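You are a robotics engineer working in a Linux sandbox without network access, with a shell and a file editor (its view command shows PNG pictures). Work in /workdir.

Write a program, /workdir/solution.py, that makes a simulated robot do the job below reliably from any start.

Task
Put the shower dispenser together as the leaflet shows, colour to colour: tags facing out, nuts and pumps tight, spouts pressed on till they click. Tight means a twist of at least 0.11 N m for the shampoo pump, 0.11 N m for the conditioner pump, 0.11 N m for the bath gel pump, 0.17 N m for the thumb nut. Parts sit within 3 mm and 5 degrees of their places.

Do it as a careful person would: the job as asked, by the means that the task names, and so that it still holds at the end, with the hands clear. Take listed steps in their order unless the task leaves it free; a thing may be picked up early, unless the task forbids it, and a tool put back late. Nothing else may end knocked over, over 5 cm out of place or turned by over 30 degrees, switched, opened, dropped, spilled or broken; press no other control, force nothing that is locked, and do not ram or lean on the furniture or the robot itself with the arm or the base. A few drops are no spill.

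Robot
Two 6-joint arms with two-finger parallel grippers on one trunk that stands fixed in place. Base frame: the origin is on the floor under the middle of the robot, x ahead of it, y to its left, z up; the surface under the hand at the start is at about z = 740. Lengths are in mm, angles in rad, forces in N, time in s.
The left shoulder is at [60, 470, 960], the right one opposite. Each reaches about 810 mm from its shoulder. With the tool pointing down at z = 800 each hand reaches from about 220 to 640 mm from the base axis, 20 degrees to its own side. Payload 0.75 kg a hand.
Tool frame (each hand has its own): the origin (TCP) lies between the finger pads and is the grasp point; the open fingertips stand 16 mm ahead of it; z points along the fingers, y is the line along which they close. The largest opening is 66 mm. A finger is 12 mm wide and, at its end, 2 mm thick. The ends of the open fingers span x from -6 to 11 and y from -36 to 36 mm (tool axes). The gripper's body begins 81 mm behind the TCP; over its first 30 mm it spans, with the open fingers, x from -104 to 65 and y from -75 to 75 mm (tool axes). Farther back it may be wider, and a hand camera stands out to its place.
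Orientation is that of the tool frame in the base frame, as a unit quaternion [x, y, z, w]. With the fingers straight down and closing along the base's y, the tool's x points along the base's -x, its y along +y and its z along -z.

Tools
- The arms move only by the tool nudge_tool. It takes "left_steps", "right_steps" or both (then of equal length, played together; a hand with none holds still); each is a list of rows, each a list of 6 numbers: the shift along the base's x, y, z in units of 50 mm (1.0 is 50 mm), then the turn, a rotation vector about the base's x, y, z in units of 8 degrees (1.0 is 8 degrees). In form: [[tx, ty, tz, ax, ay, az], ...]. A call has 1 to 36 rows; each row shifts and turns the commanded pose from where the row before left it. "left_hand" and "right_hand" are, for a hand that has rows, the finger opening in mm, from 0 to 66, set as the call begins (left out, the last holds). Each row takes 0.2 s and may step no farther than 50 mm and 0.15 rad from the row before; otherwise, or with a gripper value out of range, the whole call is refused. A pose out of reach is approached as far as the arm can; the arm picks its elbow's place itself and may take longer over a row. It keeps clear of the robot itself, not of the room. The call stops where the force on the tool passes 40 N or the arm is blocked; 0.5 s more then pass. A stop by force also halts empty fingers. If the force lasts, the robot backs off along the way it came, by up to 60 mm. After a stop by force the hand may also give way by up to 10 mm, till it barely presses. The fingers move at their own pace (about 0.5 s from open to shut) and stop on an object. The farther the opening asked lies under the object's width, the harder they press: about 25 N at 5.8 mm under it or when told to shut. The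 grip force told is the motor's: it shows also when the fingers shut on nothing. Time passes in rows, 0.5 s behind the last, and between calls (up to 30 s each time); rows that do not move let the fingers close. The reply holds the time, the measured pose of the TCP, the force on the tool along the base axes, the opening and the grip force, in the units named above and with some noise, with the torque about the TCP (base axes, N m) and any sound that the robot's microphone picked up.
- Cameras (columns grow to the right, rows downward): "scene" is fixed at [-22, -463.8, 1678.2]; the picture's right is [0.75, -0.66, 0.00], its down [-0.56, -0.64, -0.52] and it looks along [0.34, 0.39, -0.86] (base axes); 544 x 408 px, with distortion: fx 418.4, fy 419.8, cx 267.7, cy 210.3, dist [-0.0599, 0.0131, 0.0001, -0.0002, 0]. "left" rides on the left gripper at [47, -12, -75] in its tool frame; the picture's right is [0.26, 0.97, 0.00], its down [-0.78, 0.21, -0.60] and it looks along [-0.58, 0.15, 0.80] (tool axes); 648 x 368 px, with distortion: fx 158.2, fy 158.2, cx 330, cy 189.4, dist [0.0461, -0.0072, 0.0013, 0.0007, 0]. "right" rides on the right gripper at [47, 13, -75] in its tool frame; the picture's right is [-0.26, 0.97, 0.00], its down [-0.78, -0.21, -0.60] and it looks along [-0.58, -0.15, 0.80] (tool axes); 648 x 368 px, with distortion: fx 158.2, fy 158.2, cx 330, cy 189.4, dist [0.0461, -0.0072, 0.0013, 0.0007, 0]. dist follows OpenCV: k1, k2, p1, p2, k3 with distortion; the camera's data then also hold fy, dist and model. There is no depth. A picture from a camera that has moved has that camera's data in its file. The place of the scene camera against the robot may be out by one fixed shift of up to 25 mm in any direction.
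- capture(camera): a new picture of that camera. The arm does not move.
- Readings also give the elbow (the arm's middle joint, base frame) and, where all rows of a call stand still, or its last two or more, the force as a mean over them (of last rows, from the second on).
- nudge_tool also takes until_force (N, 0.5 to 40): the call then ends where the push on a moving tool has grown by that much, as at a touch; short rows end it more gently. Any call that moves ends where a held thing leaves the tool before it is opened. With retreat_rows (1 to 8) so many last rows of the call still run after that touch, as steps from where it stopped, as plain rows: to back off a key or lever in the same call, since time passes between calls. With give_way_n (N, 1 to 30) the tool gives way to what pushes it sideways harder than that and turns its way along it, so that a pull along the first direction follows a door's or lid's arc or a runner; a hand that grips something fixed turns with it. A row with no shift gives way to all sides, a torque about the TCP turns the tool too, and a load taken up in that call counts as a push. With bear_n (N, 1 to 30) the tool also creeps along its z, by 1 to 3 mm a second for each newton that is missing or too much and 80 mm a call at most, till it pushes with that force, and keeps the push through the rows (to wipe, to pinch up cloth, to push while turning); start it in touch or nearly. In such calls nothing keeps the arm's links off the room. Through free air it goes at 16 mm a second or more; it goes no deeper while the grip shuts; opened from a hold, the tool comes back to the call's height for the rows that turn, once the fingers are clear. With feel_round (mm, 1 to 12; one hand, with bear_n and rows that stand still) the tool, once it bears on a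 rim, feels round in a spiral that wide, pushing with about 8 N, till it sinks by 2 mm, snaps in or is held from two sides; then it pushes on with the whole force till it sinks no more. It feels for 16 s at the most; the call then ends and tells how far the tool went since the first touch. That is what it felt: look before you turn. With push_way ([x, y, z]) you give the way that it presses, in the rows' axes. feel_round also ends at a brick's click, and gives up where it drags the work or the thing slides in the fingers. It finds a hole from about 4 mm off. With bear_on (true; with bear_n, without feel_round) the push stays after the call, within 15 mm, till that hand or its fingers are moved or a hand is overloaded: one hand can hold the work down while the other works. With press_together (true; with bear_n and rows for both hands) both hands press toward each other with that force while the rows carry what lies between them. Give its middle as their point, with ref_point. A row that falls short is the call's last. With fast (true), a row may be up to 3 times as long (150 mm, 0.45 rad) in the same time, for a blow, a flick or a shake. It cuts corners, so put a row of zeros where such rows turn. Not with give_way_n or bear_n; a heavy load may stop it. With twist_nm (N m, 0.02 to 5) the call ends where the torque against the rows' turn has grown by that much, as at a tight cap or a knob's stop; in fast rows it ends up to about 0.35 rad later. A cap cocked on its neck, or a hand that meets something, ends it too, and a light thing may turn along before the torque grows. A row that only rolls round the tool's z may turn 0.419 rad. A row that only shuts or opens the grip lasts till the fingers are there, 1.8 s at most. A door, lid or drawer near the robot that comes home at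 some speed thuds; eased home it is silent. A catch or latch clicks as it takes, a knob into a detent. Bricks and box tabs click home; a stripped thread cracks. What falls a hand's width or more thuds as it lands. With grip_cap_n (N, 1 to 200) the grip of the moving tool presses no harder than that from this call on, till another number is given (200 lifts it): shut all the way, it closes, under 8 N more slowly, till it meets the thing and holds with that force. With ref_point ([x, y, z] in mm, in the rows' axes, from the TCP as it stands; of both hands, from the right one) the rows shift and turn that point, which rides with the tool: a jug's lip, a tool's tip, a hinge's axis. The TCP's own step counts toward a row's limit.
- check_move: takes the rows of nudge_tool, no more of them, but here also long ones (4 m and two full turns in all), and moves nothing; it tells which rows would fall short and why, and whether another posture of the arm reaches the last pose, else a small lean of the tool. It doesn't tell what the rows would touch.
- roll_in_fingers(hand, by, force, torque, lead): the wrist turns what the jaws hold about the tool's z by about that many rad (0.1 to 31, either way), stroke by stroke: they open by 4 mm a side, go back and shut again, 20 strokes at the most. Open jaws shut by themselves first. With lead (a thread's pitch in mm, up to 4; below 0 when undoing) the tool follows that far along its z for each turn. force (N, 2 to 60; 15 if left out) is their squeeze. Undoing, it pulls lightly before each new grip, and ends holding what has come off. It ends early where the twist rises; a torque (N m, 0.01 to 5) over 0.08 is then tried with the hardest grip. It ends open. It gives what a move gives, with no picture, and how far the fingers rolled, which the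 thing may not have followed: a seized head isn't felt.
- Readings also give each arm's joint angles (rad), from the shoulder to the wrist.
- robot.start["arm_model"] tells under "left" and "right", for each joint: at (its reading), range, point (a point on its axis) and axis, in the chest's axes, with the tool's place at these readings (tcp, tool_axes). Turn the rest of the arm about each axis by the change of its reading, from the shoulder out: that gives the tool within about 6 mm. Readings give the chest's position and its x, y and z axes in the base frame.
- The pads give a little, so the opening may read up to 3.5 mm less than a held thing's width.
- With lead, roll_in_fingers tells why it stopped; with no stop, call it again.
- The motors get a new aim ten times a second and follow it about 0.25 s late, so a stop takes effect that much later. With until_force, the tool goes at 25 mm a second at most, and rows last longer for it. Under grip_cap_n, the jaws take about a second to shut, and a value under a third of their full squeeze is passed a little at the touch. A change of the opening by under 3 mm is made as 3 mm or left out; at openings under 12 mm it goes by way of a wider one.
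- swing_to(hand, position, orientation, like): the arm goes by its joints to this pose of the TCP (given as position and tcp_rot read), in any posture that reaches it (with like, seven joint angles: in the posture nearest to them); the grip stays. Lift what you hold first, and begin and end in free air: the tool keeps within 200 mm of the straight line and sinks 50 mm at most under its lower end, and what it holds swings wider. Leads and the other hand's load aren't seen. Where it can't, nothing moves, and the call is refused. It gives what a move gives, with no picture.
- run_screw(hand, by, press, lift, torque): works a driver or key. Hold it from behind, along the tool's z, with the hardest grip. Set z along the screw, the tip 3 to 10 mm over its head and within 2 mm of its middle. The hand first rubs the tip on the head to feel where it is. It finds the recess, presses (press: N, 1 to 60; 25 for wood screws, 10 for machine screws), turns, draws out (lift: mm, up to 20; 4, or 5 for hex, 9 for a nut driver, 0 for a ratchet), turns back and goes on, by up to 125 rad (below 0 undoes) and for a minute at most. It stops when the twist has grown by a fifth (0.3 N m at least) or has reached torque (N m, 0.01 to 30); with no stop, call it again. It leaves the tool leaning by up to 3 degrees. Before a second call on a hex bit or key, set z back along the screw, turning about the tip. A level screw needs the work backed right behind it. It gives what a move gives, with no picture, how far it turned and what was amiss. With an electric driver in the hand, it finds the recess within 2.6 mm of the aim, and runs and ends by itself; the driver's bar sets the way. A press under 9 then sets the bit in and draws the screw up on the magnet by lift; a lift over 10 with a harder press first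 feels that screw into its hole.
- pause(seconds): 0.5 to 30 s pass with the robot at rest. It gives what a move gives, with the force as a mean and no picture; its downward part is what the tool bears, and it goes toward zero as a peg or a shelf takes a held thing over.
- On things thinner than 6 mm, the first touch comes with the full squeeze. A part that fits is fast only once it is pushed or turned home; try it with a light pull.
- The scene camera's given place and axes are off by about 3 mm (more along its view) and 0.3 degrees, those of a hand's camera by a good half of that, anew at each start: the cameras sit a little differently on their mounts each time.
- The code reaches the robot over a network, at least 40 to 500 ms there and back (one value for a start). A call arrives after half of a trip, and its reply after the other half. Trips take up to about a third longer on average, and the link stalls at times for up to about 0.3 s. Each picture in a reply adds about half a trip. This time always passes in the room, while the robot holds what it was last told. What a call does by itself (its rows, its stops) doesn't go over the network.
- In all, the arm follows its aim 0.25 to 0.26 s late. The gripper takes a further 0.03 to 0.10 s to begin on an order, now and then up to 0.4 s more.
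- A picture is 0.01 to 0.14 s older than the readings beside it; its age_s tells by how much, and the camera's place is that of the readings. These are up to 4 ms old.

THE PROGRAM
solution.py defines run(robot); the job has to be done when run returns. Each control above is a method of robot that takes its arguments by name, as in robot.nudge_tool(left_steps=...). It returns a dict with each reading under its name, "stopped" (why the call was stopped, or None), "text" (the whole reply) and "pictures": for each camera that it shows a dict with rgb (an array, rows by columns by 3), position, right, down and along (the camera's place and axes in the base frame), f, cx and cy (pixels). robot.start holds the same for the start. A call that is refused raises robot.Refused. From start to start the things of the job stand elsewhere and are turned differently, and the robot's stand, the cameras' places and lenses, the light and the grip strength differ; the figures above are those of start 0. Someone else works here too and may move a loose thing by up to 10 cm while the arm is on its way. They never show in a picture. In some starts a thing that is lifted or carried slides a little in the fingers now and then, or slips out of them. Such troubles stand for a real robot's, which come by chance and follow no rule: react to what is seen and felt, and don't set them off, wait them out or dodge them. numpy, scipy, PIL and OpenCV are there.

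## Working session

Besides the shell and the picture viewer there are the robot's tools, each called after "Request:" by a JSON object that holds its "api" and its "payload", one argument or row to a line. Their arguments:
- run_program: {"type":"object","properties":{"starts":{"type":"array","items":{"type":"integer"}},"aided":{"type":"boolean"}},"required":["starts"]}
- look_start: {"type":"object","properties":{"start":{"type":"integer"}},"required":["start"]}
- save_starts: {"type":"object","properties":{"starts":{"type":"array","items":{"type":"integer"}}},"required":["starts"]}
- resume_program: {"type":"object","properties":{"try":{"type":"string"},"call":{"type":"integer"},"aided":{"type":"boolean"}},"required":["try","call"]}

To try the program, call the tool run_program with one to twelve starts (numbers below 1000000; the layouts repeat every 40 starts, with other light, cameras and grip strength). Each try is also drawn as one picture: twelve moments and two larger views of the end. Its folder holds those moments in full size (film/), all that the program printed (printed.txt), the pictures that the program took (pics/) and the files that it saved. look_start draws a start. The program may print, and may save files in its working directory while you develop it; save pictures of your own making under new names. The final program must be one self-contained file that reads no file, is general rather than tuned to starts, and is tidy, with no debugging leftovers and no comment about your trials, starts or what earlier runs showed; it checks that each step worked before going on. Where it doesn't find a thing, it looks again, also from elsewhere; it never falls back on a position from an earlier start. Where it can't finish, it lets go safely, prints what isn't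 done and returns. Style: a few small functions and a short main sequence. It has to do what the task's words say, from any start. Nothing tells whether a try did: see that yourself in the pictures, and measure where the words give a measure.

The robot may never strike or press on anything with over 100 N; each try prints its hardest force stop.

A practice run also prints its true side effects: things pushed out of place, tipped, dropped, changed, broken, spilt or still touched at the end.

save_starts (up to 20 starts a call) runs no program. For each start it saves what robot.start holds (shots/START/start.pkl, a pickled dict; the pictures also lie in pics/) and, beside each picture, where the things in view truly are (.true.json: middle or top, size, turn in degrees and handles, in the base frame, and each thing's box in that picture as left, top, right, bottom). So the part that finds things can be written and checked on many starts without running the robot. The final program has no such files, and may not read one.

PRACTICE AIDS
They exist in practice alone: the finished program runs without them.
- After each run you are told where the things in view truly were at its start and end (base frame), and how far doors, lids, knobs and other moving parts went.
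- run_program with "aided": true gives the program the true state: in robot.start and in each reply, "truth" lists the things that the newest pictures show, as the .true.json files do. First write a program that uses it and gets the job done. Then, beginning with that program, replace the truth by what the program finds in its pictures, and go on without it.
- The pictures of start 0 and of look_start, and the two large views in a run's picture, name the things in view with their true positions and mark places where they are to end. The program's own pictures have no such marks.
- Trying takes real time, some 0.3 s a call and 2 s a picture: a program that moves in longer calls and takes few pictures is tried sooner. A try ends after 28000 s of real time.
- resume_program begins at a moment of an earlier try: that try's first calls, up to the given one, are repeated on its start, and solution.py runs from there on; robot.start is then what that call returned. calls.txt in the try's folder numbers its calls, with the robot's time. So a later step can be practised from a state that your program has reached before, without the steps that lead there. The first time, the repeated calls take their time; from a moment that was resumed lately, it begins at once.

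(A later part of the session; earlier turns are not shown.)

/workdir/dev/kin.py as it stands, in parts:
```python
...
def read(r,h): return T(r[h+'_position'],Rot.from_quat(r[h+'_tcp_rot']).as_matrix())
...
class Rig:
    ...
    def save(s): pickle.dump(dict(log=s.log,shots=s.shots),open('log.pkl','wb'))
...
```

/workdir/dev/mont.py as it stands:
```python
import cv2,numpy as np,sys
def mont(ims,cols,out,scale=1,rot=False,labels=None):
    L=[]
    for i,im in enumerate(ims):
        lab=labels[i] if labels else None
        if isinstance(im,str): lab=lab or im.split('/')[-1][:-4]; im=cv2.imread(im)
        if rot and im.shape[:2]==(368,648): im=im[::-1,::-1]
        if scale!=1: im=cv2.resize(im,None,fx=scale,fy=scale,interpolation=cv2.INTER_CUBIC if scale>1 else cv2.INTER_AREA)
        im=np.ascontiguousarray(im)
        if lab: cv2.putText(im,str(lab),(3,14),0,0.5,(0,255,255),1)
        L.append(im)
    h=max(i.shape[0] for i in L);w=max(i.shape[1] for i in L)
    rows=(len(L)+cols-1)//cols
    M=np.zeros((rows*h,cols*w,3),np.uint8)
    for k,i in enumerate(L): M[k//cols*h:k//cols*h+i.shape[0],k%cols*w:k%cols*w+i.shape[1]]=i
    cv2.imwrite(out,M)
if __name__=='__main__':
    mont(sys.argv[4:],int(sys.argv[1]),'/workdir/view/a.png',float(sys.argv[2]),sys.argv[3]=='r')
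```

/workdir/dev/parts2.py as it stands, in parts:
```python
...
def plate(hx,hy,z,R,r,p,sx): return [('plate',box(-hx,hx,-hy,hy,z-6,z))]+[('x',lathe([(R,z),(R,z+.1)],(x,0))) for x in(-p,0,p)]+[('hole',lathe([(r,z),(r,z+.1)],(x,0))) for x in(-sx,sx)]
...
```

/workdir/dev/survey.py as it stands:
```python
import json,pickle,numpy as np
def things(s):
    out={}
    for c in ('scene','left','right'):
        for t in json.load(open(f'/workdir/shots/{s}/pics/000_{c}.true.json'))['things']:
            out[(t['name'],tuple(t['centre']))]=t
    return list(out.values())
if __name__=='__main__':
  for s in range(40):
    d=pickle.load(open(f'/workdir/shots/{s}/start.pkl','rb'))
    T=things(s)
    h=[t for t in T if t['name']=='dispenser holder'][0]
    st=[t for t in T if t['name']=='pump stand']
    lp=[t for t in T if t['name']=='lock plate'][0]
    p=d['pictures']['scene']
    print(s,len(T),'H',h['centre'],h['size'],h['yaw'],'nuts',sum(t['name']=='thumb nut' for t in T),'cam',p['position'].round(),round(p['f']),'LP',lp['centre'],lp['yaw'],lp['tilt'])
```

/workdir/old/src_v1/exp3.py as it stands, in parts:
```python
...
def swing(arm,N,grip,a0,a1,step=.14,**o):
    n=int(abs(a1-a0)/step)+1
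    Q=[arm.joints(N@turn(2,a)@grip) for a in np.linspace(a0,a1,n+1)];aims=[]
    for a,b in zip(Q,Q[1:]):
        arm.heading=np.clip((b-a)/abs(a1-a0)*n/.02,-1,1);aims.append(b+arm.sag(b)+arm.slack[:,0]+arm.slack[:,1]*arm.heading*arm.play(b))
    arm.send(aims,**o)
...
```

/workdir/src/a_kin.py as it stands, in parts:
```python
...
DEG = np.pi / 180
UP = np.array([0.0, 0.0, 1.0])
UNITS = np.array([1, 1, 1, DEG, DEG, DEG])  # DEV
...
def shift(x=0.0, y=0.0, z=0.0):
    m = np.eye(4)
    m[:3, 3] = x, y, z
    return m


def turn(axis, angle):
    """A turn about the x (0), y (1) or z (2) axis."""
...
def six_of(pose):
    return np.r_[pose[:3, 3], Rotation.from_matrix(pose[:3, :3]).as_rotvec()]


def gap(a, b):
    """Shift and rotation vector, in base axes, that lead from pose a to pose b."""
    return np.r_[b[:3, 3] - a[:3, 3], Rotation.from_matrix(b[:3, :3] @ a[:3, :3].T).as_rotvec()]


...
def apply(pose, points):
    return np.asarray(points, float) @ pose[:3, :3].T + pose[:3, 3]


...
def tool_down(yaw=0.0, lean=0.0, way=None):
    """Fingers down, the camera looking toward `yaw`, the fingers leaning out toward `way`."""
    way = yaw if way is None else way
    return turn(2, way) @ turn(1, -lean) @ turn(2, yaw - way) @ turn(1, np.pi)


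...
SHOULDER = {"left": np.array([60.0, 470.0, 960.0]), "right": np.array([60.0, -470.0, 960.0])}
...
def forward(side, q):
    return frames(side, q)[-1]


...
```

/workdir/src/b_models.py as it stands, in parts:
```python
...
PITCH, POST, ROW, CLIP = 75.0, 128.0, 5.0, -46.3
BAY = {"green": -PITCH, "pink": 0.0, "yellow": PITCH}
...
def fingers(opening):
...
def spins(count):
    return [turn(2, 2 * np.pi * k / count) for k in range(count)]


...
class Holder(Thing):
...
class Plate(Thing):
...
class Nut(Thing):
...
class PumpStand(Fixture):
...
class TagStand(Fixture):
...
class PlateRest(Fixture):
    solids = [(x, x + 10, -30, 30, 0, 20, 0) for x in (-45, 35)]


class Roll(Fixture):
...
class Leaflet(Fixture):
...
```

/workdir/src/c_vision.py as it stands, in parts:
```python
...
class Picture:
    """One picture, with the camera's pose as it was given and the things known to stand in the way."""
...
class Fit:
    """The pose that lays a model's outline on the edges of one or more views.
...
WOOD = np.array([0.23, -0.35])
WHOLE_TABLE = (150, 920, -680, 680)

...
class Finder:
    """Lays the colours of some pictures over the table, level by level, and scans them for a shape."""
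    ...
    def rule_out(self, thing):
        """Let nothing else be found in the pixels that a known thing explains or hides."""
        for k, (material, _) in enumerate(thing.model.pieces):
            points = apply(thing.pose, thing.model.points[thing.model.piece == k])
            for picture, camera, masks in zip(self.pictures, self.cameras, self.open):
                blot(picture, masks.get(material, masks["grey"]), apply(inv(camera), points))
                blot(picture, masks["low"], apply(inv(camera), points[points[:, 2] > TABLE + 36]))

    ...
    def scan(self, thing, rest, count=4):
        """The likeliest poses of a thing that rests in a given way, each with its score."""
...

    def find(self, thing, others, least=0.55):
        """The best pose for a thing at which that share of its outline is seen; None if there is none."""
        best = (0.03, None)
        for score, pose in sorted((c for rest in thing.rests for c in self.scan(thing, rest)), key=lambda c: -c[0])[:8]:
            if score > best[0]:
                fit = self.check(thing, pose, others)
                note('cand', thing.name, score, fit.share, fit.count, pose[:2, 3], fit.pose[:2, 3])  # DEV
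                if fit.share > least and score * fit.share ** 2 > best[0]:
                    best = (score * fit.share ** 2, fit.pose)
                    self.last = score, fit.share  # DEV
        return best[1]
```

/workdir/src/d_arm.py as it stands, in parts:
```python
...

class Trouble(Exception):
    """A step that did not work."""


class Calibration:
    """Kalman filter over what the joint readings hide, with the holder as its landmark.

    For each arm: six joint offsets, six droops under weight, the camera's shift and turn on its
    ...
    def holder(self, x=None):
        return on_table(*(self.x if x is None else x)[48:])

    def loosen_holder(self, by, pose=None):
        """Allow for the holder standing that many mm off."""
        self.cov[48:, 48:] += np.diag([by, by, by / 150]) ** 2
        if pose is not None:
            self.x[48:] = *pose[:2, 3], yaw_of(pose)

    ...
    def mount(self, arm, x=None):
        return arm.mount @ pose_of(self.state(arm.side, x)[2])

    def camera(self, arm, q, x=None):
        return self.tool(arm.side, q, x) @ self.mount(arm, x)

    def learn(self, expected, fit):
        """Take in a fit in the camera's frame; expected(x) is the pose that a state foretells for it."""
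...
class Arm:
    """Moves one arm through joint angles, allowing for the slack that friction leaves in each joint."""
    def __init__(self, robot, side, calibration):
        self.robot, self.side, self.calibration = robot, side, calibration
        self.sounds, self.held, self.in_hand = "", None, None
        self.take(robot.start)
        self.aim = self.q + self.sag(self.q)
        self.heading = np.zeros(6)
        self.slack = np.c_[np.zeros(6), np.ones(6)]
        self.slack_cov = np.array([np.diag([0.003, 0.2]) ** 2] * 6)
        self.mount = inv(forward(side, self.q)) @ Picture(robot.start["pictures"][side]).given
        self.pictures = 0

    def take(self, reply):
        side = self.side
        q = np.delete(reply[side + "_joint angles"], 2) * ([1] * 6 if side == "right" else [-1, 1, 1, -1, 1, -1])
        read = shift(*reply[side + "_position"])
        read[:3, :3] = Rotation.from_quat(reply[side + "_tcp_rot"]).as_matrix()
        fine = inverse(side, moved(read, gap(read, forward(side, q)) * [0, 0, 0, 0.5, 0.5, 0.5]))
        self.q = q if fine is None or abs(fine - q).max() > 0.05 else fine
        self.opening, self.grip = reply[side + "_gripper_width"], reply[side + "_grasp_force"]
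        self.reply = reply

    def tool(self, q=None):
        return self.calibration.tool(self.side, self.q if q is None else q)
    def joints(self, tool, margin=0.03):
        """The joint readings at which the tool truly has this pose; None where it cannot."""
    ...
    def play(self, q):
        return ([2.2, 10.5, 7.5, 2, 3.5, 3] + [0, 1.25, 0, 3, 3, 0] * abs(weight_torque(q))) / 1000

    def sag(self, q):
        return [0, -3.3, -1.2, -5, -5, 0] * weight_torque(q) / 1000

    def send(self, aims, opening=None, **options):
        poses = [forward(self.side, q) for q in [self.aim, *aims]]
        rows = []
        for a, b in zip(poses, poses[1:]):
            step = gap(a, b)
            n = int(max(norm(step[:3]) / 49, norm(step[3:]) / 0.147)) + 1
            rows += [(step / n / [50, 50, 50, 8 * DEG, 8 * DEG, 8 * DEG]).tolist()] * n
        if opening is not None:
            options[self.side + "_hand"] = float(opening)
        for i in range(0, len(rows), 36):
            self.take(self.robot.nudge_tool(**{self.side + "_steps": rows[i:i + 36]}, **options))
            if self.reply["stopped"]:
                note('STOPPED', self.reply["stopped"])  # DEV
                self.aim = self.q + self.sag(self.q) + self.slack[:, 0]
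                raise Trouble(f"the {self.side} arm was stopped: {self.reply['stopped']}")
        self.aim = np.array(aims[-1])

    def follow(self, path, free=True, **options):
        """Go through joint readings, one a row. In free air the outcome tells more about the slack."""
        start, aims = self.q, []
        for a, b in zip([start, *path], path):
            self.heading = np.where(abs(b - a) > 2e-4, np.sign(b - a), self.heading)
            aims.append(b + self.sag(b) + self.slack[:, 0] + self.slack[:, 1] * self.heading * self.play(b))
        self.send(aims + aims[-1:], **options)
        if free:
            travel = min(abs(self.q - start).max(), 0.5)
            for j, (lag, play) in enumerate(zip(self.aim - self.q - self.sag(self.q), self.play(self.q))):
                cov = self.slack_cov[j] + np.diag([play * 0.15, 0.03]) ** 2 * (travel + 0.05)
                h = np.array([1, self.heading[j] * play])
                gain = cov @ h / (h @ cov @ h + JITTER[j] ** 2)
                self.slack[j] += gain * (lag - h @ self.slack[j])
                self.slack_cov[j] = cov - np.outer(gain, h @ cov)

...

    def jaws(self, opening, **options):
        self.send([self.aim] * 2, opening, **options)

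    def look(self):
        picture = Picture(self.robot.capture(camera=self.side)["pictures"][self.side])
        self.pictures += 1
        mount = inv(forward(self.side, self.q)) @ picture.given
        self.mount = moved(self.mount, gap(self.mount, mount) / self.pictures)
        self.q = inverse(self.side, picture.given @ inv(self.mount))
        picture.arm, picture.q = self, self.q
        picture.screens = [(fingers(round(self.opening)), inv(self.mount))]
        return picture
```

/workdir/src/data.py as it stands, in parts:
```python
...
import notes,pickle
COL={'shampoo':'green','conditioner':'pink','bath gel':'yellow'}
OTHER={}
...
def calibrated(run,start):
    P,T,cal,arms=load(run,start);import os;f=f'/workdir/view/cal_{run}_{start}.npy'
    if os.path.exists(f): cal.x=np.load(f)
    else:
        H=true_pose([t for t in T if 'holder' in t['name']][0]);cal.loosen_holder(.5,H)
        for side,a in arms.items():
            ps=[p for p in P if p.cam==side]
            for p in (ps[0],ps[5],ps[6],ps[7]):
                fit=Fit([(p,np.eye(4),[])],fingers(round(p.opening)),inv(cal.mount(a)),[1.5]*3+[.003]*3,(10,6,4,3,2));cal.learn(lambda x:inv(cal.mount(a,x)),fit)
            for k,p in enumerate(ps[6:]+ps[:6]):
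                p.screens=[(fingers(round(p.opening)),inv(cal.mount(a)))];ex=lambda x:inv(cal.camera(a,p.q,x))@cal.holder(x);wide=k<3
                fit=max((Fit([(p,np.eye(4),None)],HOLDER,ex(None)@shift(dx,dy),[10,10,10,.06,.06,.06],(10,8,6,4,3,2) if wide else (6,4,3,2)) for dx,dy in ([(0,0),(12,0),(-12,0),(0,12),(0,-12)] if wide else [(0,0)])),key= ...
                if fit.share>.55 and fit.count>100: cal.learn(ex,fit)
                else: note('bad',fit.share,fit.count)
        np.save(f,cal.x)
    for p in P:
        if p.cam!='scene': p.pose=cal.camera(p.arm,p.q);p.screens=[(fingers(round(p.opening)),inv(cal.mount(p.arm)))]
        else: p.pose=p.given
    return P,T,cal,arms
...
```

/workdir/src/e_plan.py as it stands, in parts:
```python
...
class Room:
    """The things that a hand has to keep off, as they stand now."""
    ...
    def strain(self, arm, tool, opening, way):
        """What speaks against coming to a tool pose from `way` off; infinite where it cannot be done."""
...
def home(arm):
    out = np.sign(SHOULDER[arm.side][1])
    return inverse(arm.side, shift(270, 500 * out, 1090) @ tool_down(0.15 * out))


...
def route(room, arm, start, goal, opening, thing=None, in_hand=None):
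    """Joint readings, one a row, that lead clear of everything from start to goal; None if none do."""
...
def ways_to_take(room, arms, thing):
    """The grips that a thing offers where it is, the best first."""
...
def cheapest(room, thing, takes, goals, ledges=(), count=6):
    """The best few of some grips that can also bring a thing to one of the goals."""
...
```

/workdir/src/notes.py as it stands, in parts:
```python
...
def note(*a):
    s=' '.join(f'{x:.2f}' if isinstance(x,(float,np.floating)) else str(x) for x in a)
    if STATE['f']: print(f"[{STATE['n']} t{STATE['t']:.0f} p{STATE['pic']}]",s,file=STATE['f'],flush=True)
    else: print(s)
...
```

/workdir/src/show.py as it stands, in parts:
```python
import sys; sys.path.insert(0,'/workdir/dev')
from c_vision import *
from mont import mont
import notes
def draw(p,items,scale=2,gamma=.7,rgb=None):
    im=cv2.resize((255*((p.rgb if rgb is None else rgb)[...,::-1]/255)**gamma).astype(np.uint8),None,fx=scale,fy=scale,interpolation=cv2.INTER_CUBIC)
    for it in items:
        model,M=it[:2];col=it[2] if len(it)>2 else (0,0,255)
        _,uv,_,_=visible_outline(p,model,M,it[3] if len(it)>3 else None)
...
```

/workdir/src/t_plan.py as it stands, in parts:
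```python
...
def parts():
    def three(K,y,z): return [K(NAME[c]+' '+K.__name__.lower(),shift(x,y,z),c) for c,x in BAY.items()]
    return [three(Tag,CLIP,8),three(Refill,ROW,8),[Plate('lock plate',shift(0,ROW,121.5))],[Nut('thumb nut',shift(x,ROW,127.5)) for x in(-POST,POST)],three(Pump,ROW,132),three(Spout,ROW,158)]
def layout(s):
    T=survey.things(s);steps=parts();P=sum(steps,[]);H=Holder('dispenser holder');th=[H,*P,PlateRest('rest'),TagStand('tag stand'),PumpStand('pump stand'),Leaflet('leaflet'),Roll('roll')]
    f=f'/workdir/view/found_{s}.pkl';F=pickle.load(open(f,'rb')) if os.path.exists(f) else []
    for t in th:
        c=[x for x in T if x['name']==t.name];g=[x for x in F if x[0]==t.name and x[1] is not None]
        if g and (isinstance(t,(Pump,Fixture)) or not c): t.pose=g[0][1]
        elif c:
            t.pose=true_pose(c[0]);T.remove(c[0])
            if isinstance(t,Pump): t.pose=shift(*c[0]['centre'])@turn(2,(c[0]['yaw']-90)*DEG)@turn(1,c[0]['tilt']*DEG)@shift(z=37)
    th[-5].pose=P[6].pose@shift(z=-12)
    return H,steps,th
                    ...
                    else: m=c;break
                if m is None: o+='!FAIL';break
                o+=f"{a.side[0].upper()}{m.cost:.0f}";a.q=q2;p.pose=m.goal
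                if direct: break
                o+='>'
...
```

```bash
cd /workdir/src; python3 - <<'E'
s=open('d_arm.py').read()
s=s.replace('''        self.reply = reply

''','''        self.reply, self.sounds = reply, self.sounds + str(reply.get("heard") or "")

''')
s=s.replace('''class Trouble(Exception):
    """A step that did not work."""
''','''class Trouble(Exception):
    """A step that did not work."""


class Stopped(Trouble):
    """A move that the robot ended early."""
''')
s=s.replace('raise Trouble(f"the {self.side} arm was stopped','raise Stopped(f"the {self.side} arm was stopped')
s=s.replace('''        poses = [forward(self.side, q) for q in [self.aim, *aims]]
        rows = []
        for a, b in zip(poses, poses[1:]):
            step = gap(a, b)
            n = int(max(norm(step[:3]) / 49, norm(step[3:]) / 0.147)) + 1
''','''        rows = []
        for a, b in zip([self.aim, *aims], aims):
            step = gap(forward(self.side, a), forward(self.side, b))
            only_rolls = abs(b - a)[:5].max() < 1e-6
            n = int(max(norm(step[:3]) / 49, norm(step[3:]) / (0.41 if only_rolls else 0.147))) + 1
''')
i=s.index('    def jaws(');j=s.index('    def look(')
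s=s[:i]+'''    def swing(self, axis, grip, first, last, step, lead=0.0, **options):
        """Carry a grip round the z of `axis` from one angle to another, going down by `lead` for each turn."""
        angles = np.linspace(first, last, int(abs(last - first) / step) + 2)
        path = [self.joints(axis @ shift(z=-lead * abs(a - first) / 2 / np.pi) @ turn(2, a) @ grip, -0.03) for a in angles]
        if any(q is None for q in path):
            raise Trouble(f"the {self.side} arm cannot turn that far")
        aims = []
        for a, b in zip(path, path[1:]):
            self.heading = np.clip((b - a) / step / 0.02, -1, 1)
            aims.append(self.aim_for(b))
        self.send(aims, **options)

    def jaws(self, opening):
        """Open or shut the fingers, with the arm pushing no way, and wait till they are there."""
        self.heading = np.zeros(6)
        self.send([self.aim_for(self.q)] * 2, opening)
        for _ in range(3):
            if self.grip < 12 if opening == 0 else abs(self.opening - opening) > 3:
                self.send([self.aim])

'''+s[j:]
s=s.replace('''    def send(self''','''    def aim_for(self, q):
        return q + self.sag(q) + self.slack[:, 0] + self.slack[:, 1] * self.heading * self.play(q)

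    def send(self''')
s=s.replace("aims.append(b + self.sag(b) + self.slack[:, 0] + self.slack[:, 1] * self.heading * self.play(b))","aims.append(self.aim_for(b))")
s=s.replace("picture.screens = [(fingers(round(self.opening)), inv(self.mount))]","picture.screens = [(fingers(round(self.opening)), inv(self.calibration.mount(self)))]")
s=s.replace('''    def camera(self, arm, q, x=None):
        return self.tool(arm.side, q, x) @ self.mount(arm, x)
''','''    def camera(self, picture, x=None):
        return self.tool(picture.arm.side, picture.q, x) @ self.mount(picture.arm, x)

    def loosen_joints(self, side):
        """Allow for what the model misses from one posture to the next."""
        offsets = np.arange(6) + self.PART[side].start
        self.cov[offsets, offsets] += (0.05 * DEG) ** 2
''')
open('d_arm.py','w').write(s)
s=open('data.py').read()
s=s.replace("cal.camera(a,p.q,x)","cal.camera(p,x)").replace("cal.camera(p.arm,p.q)","cal.camera(p)")
open('data.py','w').write(s)
E
cat > f_bench.py <<'E'
from e_plan import *  # DEV

# ---------------------------------------------------------------- what is where

PRODUCT = {"green": "shampoo", "pink": "conditioner", "yellow": "bath gel"}
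MIDDLE_OF_TABLE = (180, 750, -400, 400)
HOLDER_VIEWS = ((50, 15, 0, 0), (30, 10, 55, 0), (90, 30, 45, 45), (70, 30, 0, 0), (30, 10, -55, 0), (90, 30, -45, -45))
TABLE_VIEWS = ((270, 130), (420, 130), (560, 150), (570, 450), (420, 450), (260, 450))


class Bench:
    """The two arms and all that is known of the things on the table."""

    def __init__(self, robot):
        def three(kind, y, z):
            return [kind(f"{PRODUCT[colour]} {kind.__name__.lower()}", shift(x, y, z), colour) for colour, x in BAY.items()]
        self.robot, self.calibration = robot, Calibration()
        self.arms = [Arm(robot, side, self.calibration) for side in SHOULDER]
        self.holder, self.plate, self.plate_rest = Holder("holder"), Plate("lock plate", shift(0, ROW, 121.5)), PlateRest("plate rest")
        tags, refills, pumps, spouts = three(Tag, CLIP, 8), three(Refill, ROW, 8), three(Pump, ROW, 132), three(Spout, ROW, 158)
        nuts = [Nut("thumb nut", shift(x, ROW, 127.5)) for x in (-POST, POST)]
        self.steps = [tags, refills, [self.plate], nuts, pumps, spouts]
        self.things = [self.holder, Leaflet("leaflet"), Roll("roll"), PumpStand("pump stand"), self.plate, self.plate_rest,
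                       TagStand("tag stand"), *refills, *pumps, *spouts, *tags, *nuts]

    def known(self, but=None):
        """The things whose poses are known; those that sit on the holder go with it."""
        for thing in self.things:
            if thing.seat is not None:
                thing.pose = self.calibration.holder() @ thing.seat
        return [thing for thing in self.things if thing.pose is not None and thing is not but]

    def room(self, but=None):
        return Room(self.known(but))

    def view(self, picture, but=None):
        """A picture as a view of the base frame, with all that may hide a thing in it."""
        frame = inv(self.calibration.camera(picture))
        return picture, frame, picture.screens + [(thing.model, frame @ thing.pose) for thing in self.known(but)]


def travel(bench, arm, q, opening=None):
    """Take an arm, with what it holds, to some joint readings; the other arm makes way first."""
    for other in bench.arms:
        if other is not arm:
            park(bench, other)
    path = None if q is None else route(bench.room(), arm, arm.q, q, opening or arm.opening, arm.held, arm.in_hand)
    if path is None:
        raise Trouble(f"the {arm.side} arm finds no clear way")
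    arm.parked = False
    arm.follow(path, opening=opening)


def park(bench, arm):
    if not arm.parked:
        path = route(bench.room(), arm, arm.q, home(arm), arm.opening, arm.held, arm.in_hand)
        if path is None:
            raise Trouble(f"the {arm.side} arm finds no clear way back")
        arm.follow(path)
        arm.parked = True


def bearing(arm, point):
    return np.arctan2(*(point[:2] - SHOULDER[arm.side][:2])[::-1])


def look_from(bench, arm, spot, yaw, lean=0, aside=0.0, opening=14):
    """A picture from a spot, the hand leaning as far as it has to: a list of one, or of none if it cannot get there."""
    room = bench.room()
    for lean in range(lean, 66, 8):
        tool = shift(*spot) @ tool_down(yaw, lean * DEG, bearing(arm, spot) + aside)
        if room.strain(arm, tool, opening, -10 * UP) < 4.5:
            travel(bench, arm, arm.joints(tool), opening)
            return [arm.look()]
    return []


def fit_holder(bench, view, guesses, reaches=(10, 8, 6, 4, 3, 2)):
    """The holder's pose in the camera's frame, from the best of some guesses in the base frame."""
    picture, frame, screens = view
    fits = [Fit([(picture, np.eye(4), screens)], bench.holder.model, frame @ guess, [10] * 3 + [0.06] * 3, reaches) for guess in guesses]
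    return max(fits, key=lambda fit: fit.count / (fit.shown + 30))


def sight_holder(bench, picture, camera):
    """Find the holder anywhere in one picture."""
    found = Finder([picture], [camera], MIDDLE_OF_TABLE).scan(bench.holder, np.eye(4), 2)
    guesses = [pose @ spin @ shift(y=y) for (_, pose), spin, y in product(found, spins(2), (-12, 0, 12))]
    fit = fit_holder(bench, (picture, inv(camera), None), guesses)
    note('sight holder', fit.share, fit.count, six_of(camera @ fit.pose) / UNITS)  # DEV
    if fit.share < 0.5 or fit.count < 80:
        return False
    bench.calibration.loosen_holder(30, camera @ fit.pose)
    bench.holder.seat = np.eye(4)
    return True


def watch_holder(bench, picture, off=0.0):
    """Refine the calibration by a picture of the holder, which may show up to twice `off` mm from where it should."""
    calibration = bench.calibration
    guesses = [calibration.holder() @ shift(x, y) for x, y in {(0, 0), (off, 0), (-off, 0), (0, off), (0, -off)}]
    fit = fit_holder(bench, bench.view(picture, bench.holder), guesses, (10, 8) * (off > 0) + (6, 4, 3, 2))
    if fit.share < 0.55 or fit.count < 80:
        note('holder unseen', fit.share, fit.count, fit.shown)  # DEV
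        return False
    calibration.loosen_joints(picture.arm.side)
    calibration.learn(lambda x: inv(calibration.camera(picture, x)) @ calibration.holder(x), fit)
    return True


def watch_fingers(bench, picture):
    """Refine the camera's place on the hand by how it shows the fingers."""
    def expected(x=None):
        return inv(bench.calibration.mount(picture.arm, x))
    model = picture.screens[0][0]
    bench.calibration.learn(expected, Fit([(picture, np.eye(4), [])], model, expected(), [1.5] * 3 + [0.003] * 3, (10, 6, 4, 3, 2)))
    picture.screens = [(model, expected())]


def calibrate(bench, arm, first):
    """Look at the holder from several sides, to learn where the hand truly is."""
    good = 0
    for back, lean, yaw, aside in HOLDER_VIEWS * 2:
        centre = bench.calibration.holder()[:3, 3]
        way = bearing(arm, centre)
        spot = centre + apply(turn(2, way + aside * DEG), (-back, 0, 200))
        for picture in look_from(bench, arm, spot, way + yaw * DEG, lean, aside * DEG, 66 if good % 3 else 30):
            watch_fingers(bench, picture)
            if good or not first or sight_holder(bench, picture, bench.calibration.camera(picture)):
                good += watch_holder(bench, picture, 13 * (good < 3))
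            first = True
        if good == len(HOLDER_VIEWS):
            return
    if good < 3:
        raise Trouble(f"the {arm.side} camera does not show the holder")


def table_views(bench, arm):
    out = np.sign(SHOULDER[arm.side][1])
    for x, y in TABLE_VIEWS:
        yield from look_from(bench, arm, np.array([x, y * out, 980]), -15 * DEG * out)


def find_holder(bench):
    picture = Picture(bench.robot.capture(camera="scene")["pictures"]["scene"])
    if not sight_holder(bench, picture, picture.given):
        if not any(sight_holder(bench, view, view.given) for arm in bench.arms for view in table_views(bench, arm)):
            raise Trouble("the holder is not to be seen")


def find_things(bench, pictures, things, area=WHOLE_TABLE):
    """Look for some things in pictures: first the plain cases, lying the usual way, then the others."""
    finder = Finder(pictures, [bench.calibration.camera(picture) for picture in pictures], area)
    for thing in bench.known():
        finder.rule_out(thing)
    for (least, ways), thing in product(((0.62, 1), (0.44, None)), things):
        if thing.pose is None:
            thing.pose = finder.find(thing, thing.rests[:ways], bench.known(), least)
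            if thing.pose is not None:
                note('found', thing.name, finder.last, six_of(thing.pose) / UNITS)  # DEV
                finder.rule_out(thing)


def take_stock(bench):
    """Look over the whole table for everything that is not on the holder."""
    pictures = [picture for arm in bench.arms[::-1] for picture in table_views(bench, arm)]
    loose = [thing for thing in bench.things if thing.seat is None and thing is not bench.plate_rest]
    for thing in loose:
        thing.pose = thing.pose if isinstance(thing, Fixture) else None
    find_things(bench, pictures, loose)


def get_bearings(bench):
    for arm in bench.arms:
        park(bench, arm)
    find_holder(bench)
    for arm in bench.arms:
        calibrate(bench, arm, arm is bench.arms[0])
    take_stock(bench)
    if bench.plate.pose is not None:
        bench.plate_rest.pose = bench.plate.pose @ inv(Plate.rests[0])
E
python3 - <<'E'
s=open('c_vision.py').read()
s=s.replace("def find(self, thing, others, least=0.55):","def find(self, thing, rests, others, least):").replace("for rest in thing.rests for c in self.scan","for rest in rests for c in self.scan")
s=s.replace("self.last = score, fit.share","self.last = np.array([score, fit.share])")
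open('c_vision.py','w').write(s)
s=open('d_arm.py').read()
s=s.replace('self.sounds, self.held, self.in_hand = "", None, None','self.sounds, self.held, self.in_hand, self.parked = "", None, None, False')
open('d_arm.py','w').write(s)
s=open('b_models.py').read()
s=s.replace("solids = [(x, x + 10, -30, 30, 0, 20, 0) for x in (-45, 35)]","solids = [(x, x + 10, -30, 30, 0, 12, 0) for x in (-45, 35)]")
open('b_models.py','w').write(s)
E
grep -n "PlateRest" -A3 b_models.py; cat > exp.py <<'E'
from f_bench import *
import pickle
def run(robot):
    bench=Bench(robot);get_bearings(bench)
    pickle.dump([(t.name,t.pose) for t in bench.things],open('found.pkl','wb'));np.save('cal.npy',bench.calibration.x)
    note('MISSING',[t.name for t in bench.things if t.pose is None])
E
python3 show.py 30_22 2 1.3 1 6
```

```text
229:class PlateRest(Fixture):
230-    solids = [(x, x + 10, -30, 30, 0, 12, 0) for x in (-45, 35)]
231-
232-
```

View /workdir/view/a.png

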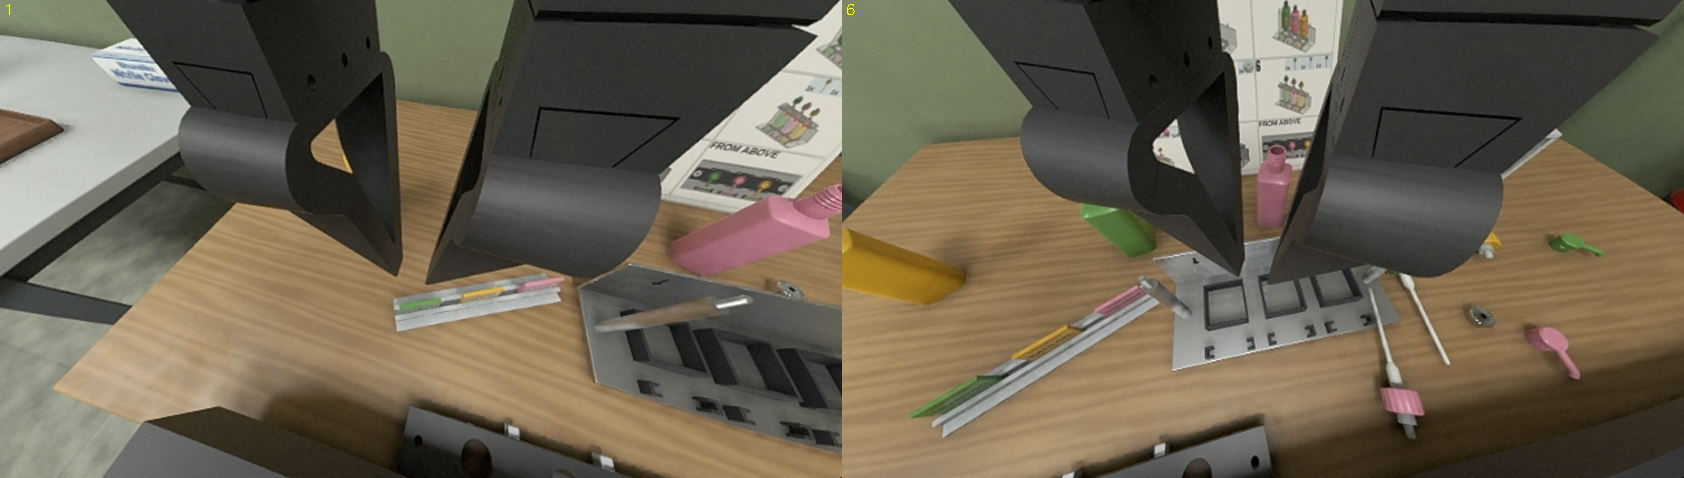

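Request:
{"api": "run_program", "payload": {
  "starts": [5],
  "aided": true
}}

```text
start 5: the program ran to its end; ended at 78 s after 53 calls; force stops 0; side effects: none; picture: runs/032_start5/film.png
truly, at the start (base frame, mm): dispenser holder middle [388.0, 60.0, 809.0], turned -92.0 degrees; shampoo refill middle [519.0, 182.0, 809.0], turned 72.0 degrees; shampoo tag middle [410.0, 413.0, 762.0], turned -109.0 degrees; conditioner refill middle [492.0, 257.0, 809.0], turned -93.0 degrees; conditioner tag middle [358.0, 266.0, 762.0], turned -109.0 degrees; bath gel refill middle [487.0, 532.0, 809.0], turned 58.0 degrees; bath gel tag middle [384.0, 340.0, 762.0], turned -109.0 degrees; lock plate middle [273.0, 312.0, 755.0], turned -88.0 degrees; shampoo pump middle [454.0, -317.0, 755.0], turned 138.0 degrees; shampoo spout middle [291.0, -325.0, 750.0], turned 66.0 degrees; conditioner pump middle [225.0, -259.0, 751.0], turned 19.0 degrees; conditioner spout middle [272.0, -1.0, 750.0], turned 179.0 degrees; bath gel pump middle [637.0, -278.0, 751.0], turned -169.0 degrees; bath gel spout middle [515.0, -123.0, 750.0], turned -74.0 degrees; thumb nut middle [596.0, -186.0, 746.0], turned 124.0 degrees; thumb nut middle [338.0, -176.0, 746.0], turned -142.0 degrees
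truly, at the end (base frame, mm): dispenser holder middle [388.0, 60.0, 809.0], turned -92.0 degrees; shampoo refill middle [519.0, 182.0, 809.0], turned 72.0 degrees; shampoo tag middle [410.0, 413.0, 762.0], turned -109.0 degrees; conditioner refill middle [492.0, 257.0, 809.0], turned -93.0 degrees; conditioner tag middle [358.0, 266.0, 762.0], turned -109.0 degrees; bath gel refill middle [487.0, 532.0, 809.0], turned 58.0 degrees; bath gel tag middle [384.0, 340.0, 762.0], turned -109.0 degrees; lock plate middle [273.0, 312.0, 755.0], turned -88.0 degrees; shampoo pump middle [454.0, -317.0, 755.0], turned 138.0 degrees; shampoo spout middle [291.0, -325.0, 750.0], turned 66.0 degrees; conditioner pump middle [225.0, -259.0, 751.0], turned 19.0 degrees; conditioner spout middle [272.0, -1.0, 750.0], turned 179.0 degrees; bath gel pump middle [637.0, -278.0, 751.0], turned -169.0 degrees; bath gel spout middle [515.0, -123.0, 750.0], turned -74.0 degrees; thumb nut middle [596.0, -186.0, 746.0], turned 124.0 degrees; thumb nut middle [338.0, -176.0, 746.0], turned -142.0 degrees
```

```bash
cd /workdir/src; sed -i 's/solids = \[(x, x + 10, -30, 30, 0, 12, 0) for x in (-45, 35)\]/solids = [(x, x + 10, y0, y1, 0, z, 0) for x in (-45, 35) for y0, y1, z in ((-30, 30, 12), (-30, -24, 20), (24, 30, 20))]/' b_models.py; cut -c1-170 ../runs/032_start5/notes.txt; ls -la --time-style=full-iso ../runs/032_start5 | head -20
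```

```text
[3 t7 p0] sight holder 0.96 659 [391.82  54.27 735.51   0.57   0.31 -92.11]
[5 t12 p1] learn 0.73 278 before [ 1.68  0.18 -0.93 -0.22 -0.04  0.11] holder [391.82  54.27 -92.11]
[5 t12 p1] sight holder 0.94 842 [390.61  69.27 734.97   0.8    1.76 -90.95]
[5 t12 p1] learn 0.94 842 before [-0.14 -0.05  5.03  0.63 -1.62 -0.01] holder [395.07  58.79 -90.62]
[7 t17 p2] learn 0.77 292 before [ 0.88 -0.54 -2.64  0.02  0.09 -0.21] holder [394.92  58.86 -90.64]
[7 t17 p2] learn 0.96 1057 before [-0.45  0.25 -0.33 -0.2  -0.21 -0.02] holder [394.44  57.89 -90.29]
[9 t20 p3] learn 0.81 309 before [ 0.38 -0.03 -1.17  0.01  0.05 -0.1 ] holder [394.66  57.88 -90.19]
[9 t20 p3] learn 0.99 1053 before [-2.9   0.6  -1.4  -0.27  0.96  0.11] holder [391.06  58.45 -91.92]
[11 t23 p4] learn 0.71 272 before [-0.03  0.24  0.12  0.03  0.39 -0.03] holder [391.12  58.4  -91.98]
[11 t23 p4] learn 0.95 900 before [ 0.93  0.03  1.12  0.26 -0.17  0.04] holder [391.39  58.77 -91.82]
[13 t26 p5] learn 0.69 265 before [ 0.11 -0.54 -0.54  0.14  0.16 -0.08] holder [391.37  58.54 -91.84]
[13 t26 p5] learn 0.90 767 before [ 0.49 -2.23 -0.63 -0.39 -0.15 -0.1 ] holder [391.22  56.7  -92.34]
[15 t28 p6] learn 0.74 282 before [ 0.25 -0.65 -0.85 -0.07  0.08 -0.06] holder [391.14  56.63 -92.35]
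[15 t28 p6] learn 0.91 684 before [-1.44 -0.3  -0.83  0.08  0.17  0.06] holder [390.43  56.61 -92.62]
[18 t37 p7] learn 0.76 287 before [-0.65 -0.41 -1.69  0.12  0.07  0.01] holder [390.43  56.61 -92.62]
[18 t37 p7] learn 0.93 758 before [ 8.33 12.31 -6.37  2.23 -2.59 -0.55] holder [388.62  53.37 -92.82]
[20 t40 p8] learn 0.76 286 before [-0.49 -0.48  1.35  0.14  0.08  0.04] holder [388.82  53.54 -92.8 ]
[20 t40 p8] learn 0.90 765 before [ 0.23  0.36 -0.19  0.13 -0.13 -0.06] holder [388.91  53.55 -92.79]
[22 t42 p9] learn 0.71 265 before [-0.26 -0.19  0.74  0.11  0.03  0.05] holder [388.97  53.61 -92.78]
[22 t42 p9] learn 0.91 662 before [ 0.39  0.24  0.79  0.24 -0.09 -0.01] holder [389.38  53.71 -92.71]
[24 t46 p10] learn 0.81 304 before [ 0.16  0.   -0.12  0.03  0.08  0.07] holder [389.37  53.71 -92.71]
[24 t46 p10] learn 0.98 845 before [-0.87  0.15 -0.18  0.15 -0.02  0.05] holder [389.92  53.99 -92.62]
[26 t48 p11] learn 0.84 317 before [-0.18  0.04  0.56  0.09  0.11  0.03] holder [389.89  54.02 -92.63]
[26 t48 p11] learn 0.93 1010 before [ 0.27 -0.78  0.08  0.08  0.09  0.04] holder [390.27  54.48 -92.58]
[28 t50 p12] learn 0.85 316 before [-0.16  0.15  0.79  0.07  0.01  0.06] holder [390.26  54.5  -92.59]
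[28 t50 p12] learn 0.98 1020 before [-0.07  0.49 -0.95 -0.16  0.22  0.18] holder [389.87  54.42 -92.66]
[53 t77 p24] cand leaflet 0.67 0.63 473 [576.  58.] [573.46  69.21]
[53 t77 p24] cand leaflet 0.61 0.06 30 [696. 166.] [696.74 167.3 ]
[53 t77 p24] cand leaflet 0.59 0.07 31 [714. 208.] [713.04 214.79]
[53 t77 p24] cand leaflet 0.58 0.06 38 [594. 190.] [590.52 188.32]
[53 t77 p24] found leaflet [0.67 0.63] [573.46  69.21 740.52  -0.78   0.68 -90.54]
[53 t77 p24] cand roll 0.35 0.79 371 [ 768. -512.] [ 772.4 -518.4]
[53 t77 p24] cand roll 0.23 0.17 59 [ 486. -218.] [ 489.36 -226.4 ]
[53 t77 p24] found roll [0.35 0.79] [ 772.4  -518.4   738.18    0.16   -0.05   -1.08]
[53 t77 p24] cand pump stand 0.45 0.71 291 [ 480. -260.] [ 481.   -259.39]
[53 t77 p24] cand pump stand 0.33 0.37 162 [ 480. -218.] [ 480.79 -226.26]
[53 t77 p24] cand pump stand 0.26 0.18 99 [ 462. -302.] [ 462.01 -300.05]
[53 t77 p24] cand pump stand 0.25 0.22 20 [186. 670.] [184.32 668.63]
[53 t77 p24] found pump stand [0.45 0.71] [ 481.   -259.39  739.98    0.35   -0.5    92.15]
[53 t77 p24] cand lock plate 0.34 0.73 879 [276. 310.] [275.92 307.55]
[53 t77 p24] cand lock plate 0.28 0.39 381 [ 282. -662.] [ 285.65 -670.58]
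[53 t77 p24] cand lock plate 0.26 0.39 428 [ 396. -668.] [ 395.5  -671.02]
[53 t77 p24] cand lock plate 0.26 0.41 434 [ 348. -668.] [ 347.3  -670.94]
[53 t77 p24] found lock plate [0.34 0.73] [275.92 307.55 754.33   0.06  -0.17  91.25]
[53 t77 p24] cand tag stand 0.53 0.93 379 [384. 334.] [386.   334.23]
[53 t77 p24] cand tag stand 0.47 0.35 58 [ 246. -674.] [ 247.13 -672.49]
[53 t77 p24] cand tag stand 0.47 0.57 99 [168. 346.] [170.62 345.53]
[53 t77 p24] found tag stand [0.53 0.93] [386.   334.23 741.59   0.03   0.06  70.08]
[53 t77 p24] cand shampoo refill 0.50 0.78 367 [522. 175.] [519.45 174.04]
[53 t77 p24] cand shampoo refill 0.32 0.21 114 [528. 193.] [529.6  196.19]
[53 t77 p24] found shampoo refill [0.5  0.78] [519.45 174.04 740.23  -0.13   0.49  71.58]
[53 t77 p24] cand conditioner refill 0.59 0.84 382 [492. 253.] [493.41 249.89]
[53 t77 p24] found conditioner refill [0.59 0.84] [493.41 249.89 739.24   0.     0.46  -3.14]
[53 t77 p24] cand bath gel refill 0.59 0.87 329 [492. 526.] [490.8  524.75]
[53 t77 p24] found bath gel refill [0.59 0.87] [490.8  524.75 740.26   0.17   0.26  55.34]
[53 t77 p24] cand shampoo pump 0.23 0.84 424 [ 477. -299.] [ 476.51 -295.87]
[53 t77 p24] cand shampoo pump 0.20 0.20 113 [ 276. -332.] [ 276.13 -333.88]
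[53 t77 p24] cand shampoo pump 0.19 0.22 129 [ 282. -314.] [ 284.14 -319.48]
[53 t77 p24] cand shampoo pump 0.18 0.42 111 [ 489. -284.] [ 488.89 -287.45]
[53 t77 p24] found shampoo pump [0.23 0.84] [ 476.51 -295.87  759.52  -33.85   75.99   38.57]
[53 t77 p24] cand conditioner pump 0.51 0.85 521 [ 234. -296.] [ 234.82 -297.4 ]
[53 t77 p24] found conditioner pump [0.51 0.85] [ 234.82 -297.4   757.71   51.9    71.78  -57.16]
[53 t77 p24] cand bath gel pump 0.46 0.87 388 [ 627. -248.] [ 627.14 -248.91]
[53 t77 p24] found bath gel pump [0.46 0.87] [ 627.14 -248.91  755.2   -72.21   59.84   79.93]
[53 t77 p24] cand shampoo spout 0.69 0.66 155 [ 279. -323.] [ 276.53 -323.33]
[53 t77 p24] found shampoo spout [0.69 0.66] [ 276.53 -323.33  739.31   -0.05    0.01   66.05]
[53 t77 p24] cand conditioner spout 0.85 0.87 175 [273. -17.] [271.96 -17.83]
[53 t77 p24] found conditioner spout [0.85 0.87] [271.96 -17.83 740.34   0.    -0.   178.64]
[53 t77 p24] cand bath gel spout 0.83 0.60 96 [ 525. -125.] [ 526.89 -126.15]
[53 t77 p24] cand bath gel spout 0.29 0.20 29 [ 504. -131.] [ 505.79 -130.92]
[53 t77 p24] cand bath gel spout 0.15 0.14 31 [ 543. -131.] [ 544.49 -130.09]
[53 t77 p24] cand bath gel spout 0.13 0.36 40 [390. 337.] [391.88 337.59]
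[53 t77 p24] cand shampoo tag 0.35 0.86 98 [417. 406.] [412.56 407.14]
[53 t77 p24] found shampoo tag [0.35 0.86] [ 412.56  407.14  747.25    0.22   -0.11 -109.81]
[53 t77 p24] cand conditioner tag 0.68 0.93 124 [360. 259.] [359.56 260.5 ]
[53 t77 p24] found conditioner tag [0.68 0.93] [ 359.56  260.5   747.45    0.13   -0.56 -110.12]
[53 t77 p24] cand bath gel tag 0.56 0.23 42 [ 513. -128.] [ 510.65 -124.15]
[53 t77 p24] cand bath gel tag 0.41 0.13 26 [ 531. -131.] [ 532.71 -128.19]
[53 t77 p24] cand bath gel tag 0.32 0.15 30 [ 525. -113.] [ 526.58 -110.63]
[53 t77 p24] cand bath gel tag 0.26 0.82 97 [387. 328.] [386.02 333.07]
[53 t77 p24] found bath gel tag [0.26 0.82] [ 386.02  333.07  747.87    0.35   -0.32 -110.32]
[53 t77 p24] cand thumb nut 0.56 0.84 148 [ 336. -182.] [ 337.73 -180.64]
[53 t77 p24] cand thumb nut 0.41 0.95 151 [ 594. -194.] [ 592.82 -193.24]
[53 t77 p24] found thumb nut [0.56 0.84] [ 337.73 -180.64  741.24   -0.      0.06    6.29]
[53 t77 p24] cand thumb nut 0.41 0.95 151 [ 594. -194.] [ 592.82 -193.24]
[53 t77 p24] found thumb nut [0.41 0.95] [ 592.82 -193.24  739.54   -0.03   -0.01   -6.48]
[53 t77 p24] cand bath gel spout 0.83 0.60 96 [ 525. -125.] [ 526.89 -126.15]
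[53 t77 p24] cand bath gel spout 0.79 0.45 78 [ 525. -116.] [ 527.67 -115.42]
[53 t77 p24] cand bath gel spout 0.78 0.54 104 [ 531. -134.] [ 526.68 -137.65]
[53 t77 p24] cand bath gel spout 0.73 0.39 91 [ 525. -116.] [ 524.35 -114.89]
[53 t77 p24] cand bath gel spout 0.71 0.29 64 [ 534. -134.] [ 532.59 -132.32]
[53 t77 p24] cand bath gel spout 0.67 0.31 71 [ 513. -131.] [ 515.38 -128.35]
[53 t77 p24] cand bath gel spout 0.62 0.37 75 [ 513. -131.] [ 515.75 -128.89]
[53 t77 p24] cand bath gel spout 0.47 0.31 64 [ 543. -119.] [ 535.82 -120.78]
[53 t77 p24] found bath gel spout [0.83 0.6 ] [ 526.89 -126.15  739.96    0.01   -0.03  -75.55]
[53 t77 p24] MISSING []
total 10572
drwxr-xr-x  4 agent agent    4096 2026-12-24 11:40:13.757308640 +0000 .
drwxr-xr-x 46 agent agent    4096 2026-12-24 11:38:49.901305575 +0000 ..
-rw-r--r--  1 agent agent     536 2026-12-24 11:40:07.540528153 +0000 cal.npy
-rw-r--r--  1 agent agent    1026 1970-01-01 00:00:00.000000000 +0000 calls.txt
drwxr-xr-x  2 agent agent    4096 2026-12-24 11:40:13.749308640 +0000 film
-rw-r--r--  1 agent agent 1419572 1970-01-01 00:00:00.000000000 +0000 film.png
-rw-r--r--  1 agent agent    3821 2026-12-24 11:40:07.540363013 +0000 found.pkl
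-rw-r--r--  1 agent agent 9359843 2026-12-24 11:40:00.593308159 +0000 log.pkl
-rw-r--r--  1 agent agent    8109 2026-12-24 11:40:07.540528153 +0000 notes.txt
drwxr-xr-x  2 agent agent    4096 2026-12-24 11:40:00.576064848 +0000 pics
-rw-r--r--  1 agent agent       0 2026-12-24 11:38:50.237305588 +0000 printed.txt
-rw-r--r--  1 agent agent     196 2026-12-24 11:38:49.908444350 +0000 solution.py
```

```bash
cd /workdir/src; export OMP_NUM_THREADS=1 OPENBLAS_NUM_THREADS=1; cp ../runs/032_start5/found.pkl ../view/found_5.pkl; sed -i 's/WHOLE_TABLE = (150, 920, -680, 680)/WHOLE_TABLE = (160, 920, -635, 650)/' c_vision.py; sed -i "/note('cand'/d" c_vision.py; python3 - <<'E'
s=open('t_plan.py').read()
s=s.replace("a.q=q2;p.pose=m.goal","[setattr(x,'q',home(x)) for x in arms];a.q=q2;p.pose=m.goal")
s=s.replace("if m is None: o+='!FAIL';break","""if m is None:
                    tk=ways_to_take(room,arms,p);bare=[Transfer(c,a,g,w,None,None) for (c,g,w),a in product(p.grips,arms)]
                    o+=f'!FAIL({p.name[:4]} {p.pose[0,3]:.0f},{p.pose[1,3]:.0f} takes {len(tk)} free {len(ways_to_take(Room([t for t in th if isinstance(t,(Fixture,Holder))]),arms,p))} puts {len(cheapest(room,p,bare,[G@x for x in p.alike],p.ledges))})';break""")
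open('t_plan.py','w').write(s)
E
cat > tp.sh <<'E'
export OMP_NUM_THREADS=1 OPENBLAS_NUM_THREADS=1
timeout 570 python3 t_plan.py $(seq 0 2 39) > /tmp/p0 2>&1 & timeout 570 python3 t_plan.py $(seq 1 2 39) > /tmp/p1 2>&1; wait; cat /tmp/p0 /tmp/p1 | sort -n > /tmp/p
python3 - <<'F'
import re
for l in open('/tmp/p'):
    f=re.findall(r'\S*FAIL(?:\(.*?\)|\])',l)
    if f or not l[0].isdigit(): print(l.split()[0],*f) if f else print(l.rstrip())
F
E
bash tp.sh
```

```text
1 Pubbbbbb!FAIL(sham 328,-292 takes 15 free 15 puts 6)
4 Pu!FAIL(sham 602,94 takes 0 free 0 puts 6)
5 Pu!FAIL(cond 235,-297 takes 0 free 1 puts 6) Pu!FAIL(bath 627,-249 takes 0 free 0 puts 6) Spa!FAIL(sham 279,-320 takes 60 free 60 puts 6)
7 Pu!FAIL(sham 496,-28 takes 0 free 0 puts 6)
8 Pu!FAIL(cond 544,-12 takes 0 free 0 puts 6) Pu!FAIL(bath 566,-90 takes 0 free 0 puts 6)
9 Ta!FAIL(bath 403,313 takes 53 free 67 puts 0) Pu!FAIL(sham 619,-274 takes 0 free 0 puts 6)
10 Pu!FAIL(sham 499,55 takes 0 free 0 puts 6) Pu!FAIL(cond 566,7 takes 0 free 1 puts 6)
11 Nu!FAIL(thum 543,11 takes 0 free 0 puts 6) Pu!FAIL(sham 641,33 takes 0 free 0 puts 6) Pu!FAIL(cond 618,95 takes 0 free 0 puts 6)
13 Nu!FAIL(thum 609,-95 takes 0 free 15 puts 6) Pu!FAIL(sham 635,-272 takes 0 free 0 puts 6) Pu!FAIL(bath 579,-99 takes 0 free 0 puts 6)
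14 Pubbbbbb!FAIL(sham 500,-292 takes 4 free 4 puts 6) Pu!FAIL(cond 425,-191 takes 0 free 0 puts 6) Sp!FAIL(sham 554,-119 takes 0 free 0 puts 6)
15 Nu!FAIL(thum 495,7 takes 0 free 0 puts 6) Pu!FAIL(bath 559,9 takes 0 free 0 puts 6)
17 Pu!FAIL(cond 562,-79 takes 0 free 0 puts 6) Sp!FAIL(bath 540,-162 takes 0 free 3 puts 6)
18 Pu!FAIL(cond 431,-129 takes 0 free 0 puts 6) Pu!FAIL(bath 244,34 takes 0 free 0 puts 6)
20 Pu!FAIL(bath 544,-70 takes 0 free 0 puts 6)
22 Pub!FAIL(cond 228,4 takes 8 free 14 puts 6)
24 Pu!FAIL(cond 510,-262 takes 0 free 0 puts 6)
25 Sp!FAIL(bath 642,-58 takes 0 free 0 puts 6)
26 Ta!FAIL(bath 453,280 takes 29 free 58 puts 0)
29 Pl!FAIL(lock 360,129 takes 65 free 65 puts 0)
31 NuR6[FAIL] Pu!FAIL(cond 722,-224 takes 0 free 0 puts 6)
33 Pu!FAIL(cond 579,47 takes 0 free 0 puts 6)
34 Pubbbbbb!FAIL(cond 579,-348 takes 2 free 2 puts 6) Pubbbbbb!FAIL(bath 569,-284 takes 1 free 1 puts 6)
35 Ta!FAIL(sham 401,311 takes 19 free 60 puts 0)
37 Pu!FAIL(cond 584,-110 takes 0 free 0 puts 6)
38 Pubbbbbb!FAIL(bath 475,-193 takes 2 free 5 puts 6) Sp!FAIL(sham 523,5 takes 0 free 0 puts 6) Sp!FAIL(bath 592,-78 takes 0 free 0 puts 6)
```

```bash
cd /workdir/src; export OMP_NUM_THREADS=1 OPENBLAS_NUM_THREADS=1; cat > t_top.py <<'E'
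from t_plan import *
from mont import mont
C={'green':(0,170,0),'pink':(180,105,255),'yellow':(0,200,230),'white':(255,255,255),'steel':(190,190,190),'black':(40,40,40),'slate':(90,90,90),'bright':(230,230,230),'unseen':(0,0,255)}
def top(th,x0=150,x1=800,y0=-480,y1=300,k=.72):
    im=np.full((int((x1-x0)*k),int((y1-y0)*k),3),(90,130,170),np.uint8);P=[]
    for t in th:
        if t.pose is not None: P+=[(apply(t.pose,c),m) for m,c in t.model.pieces]
    for p,m in sorted(P,key=lambda p:p[0][:,2].max()):
        h=cv2.convexHull(np.c_[(y1-p[:,1])*k,(x1-p[:,0])*k].round().astype(np.int32))
        if p[:,2].min()<850: cv2.fillConvexPoly(im,h,C[m])
        cv2.polylines(im,[h],True,(0,0,0),1)
    return im
if __name__=='__main__':
    S=list(map(int,sys.argv[1:]));mont([top(layout(s)[2]) for s in S],3,'/workdir/view/a.png',1,True,[str(s) for s in S])
E
python3 t_top.py 5 14 18 20 31 34 38 11 13
```

```text
(no output)
```

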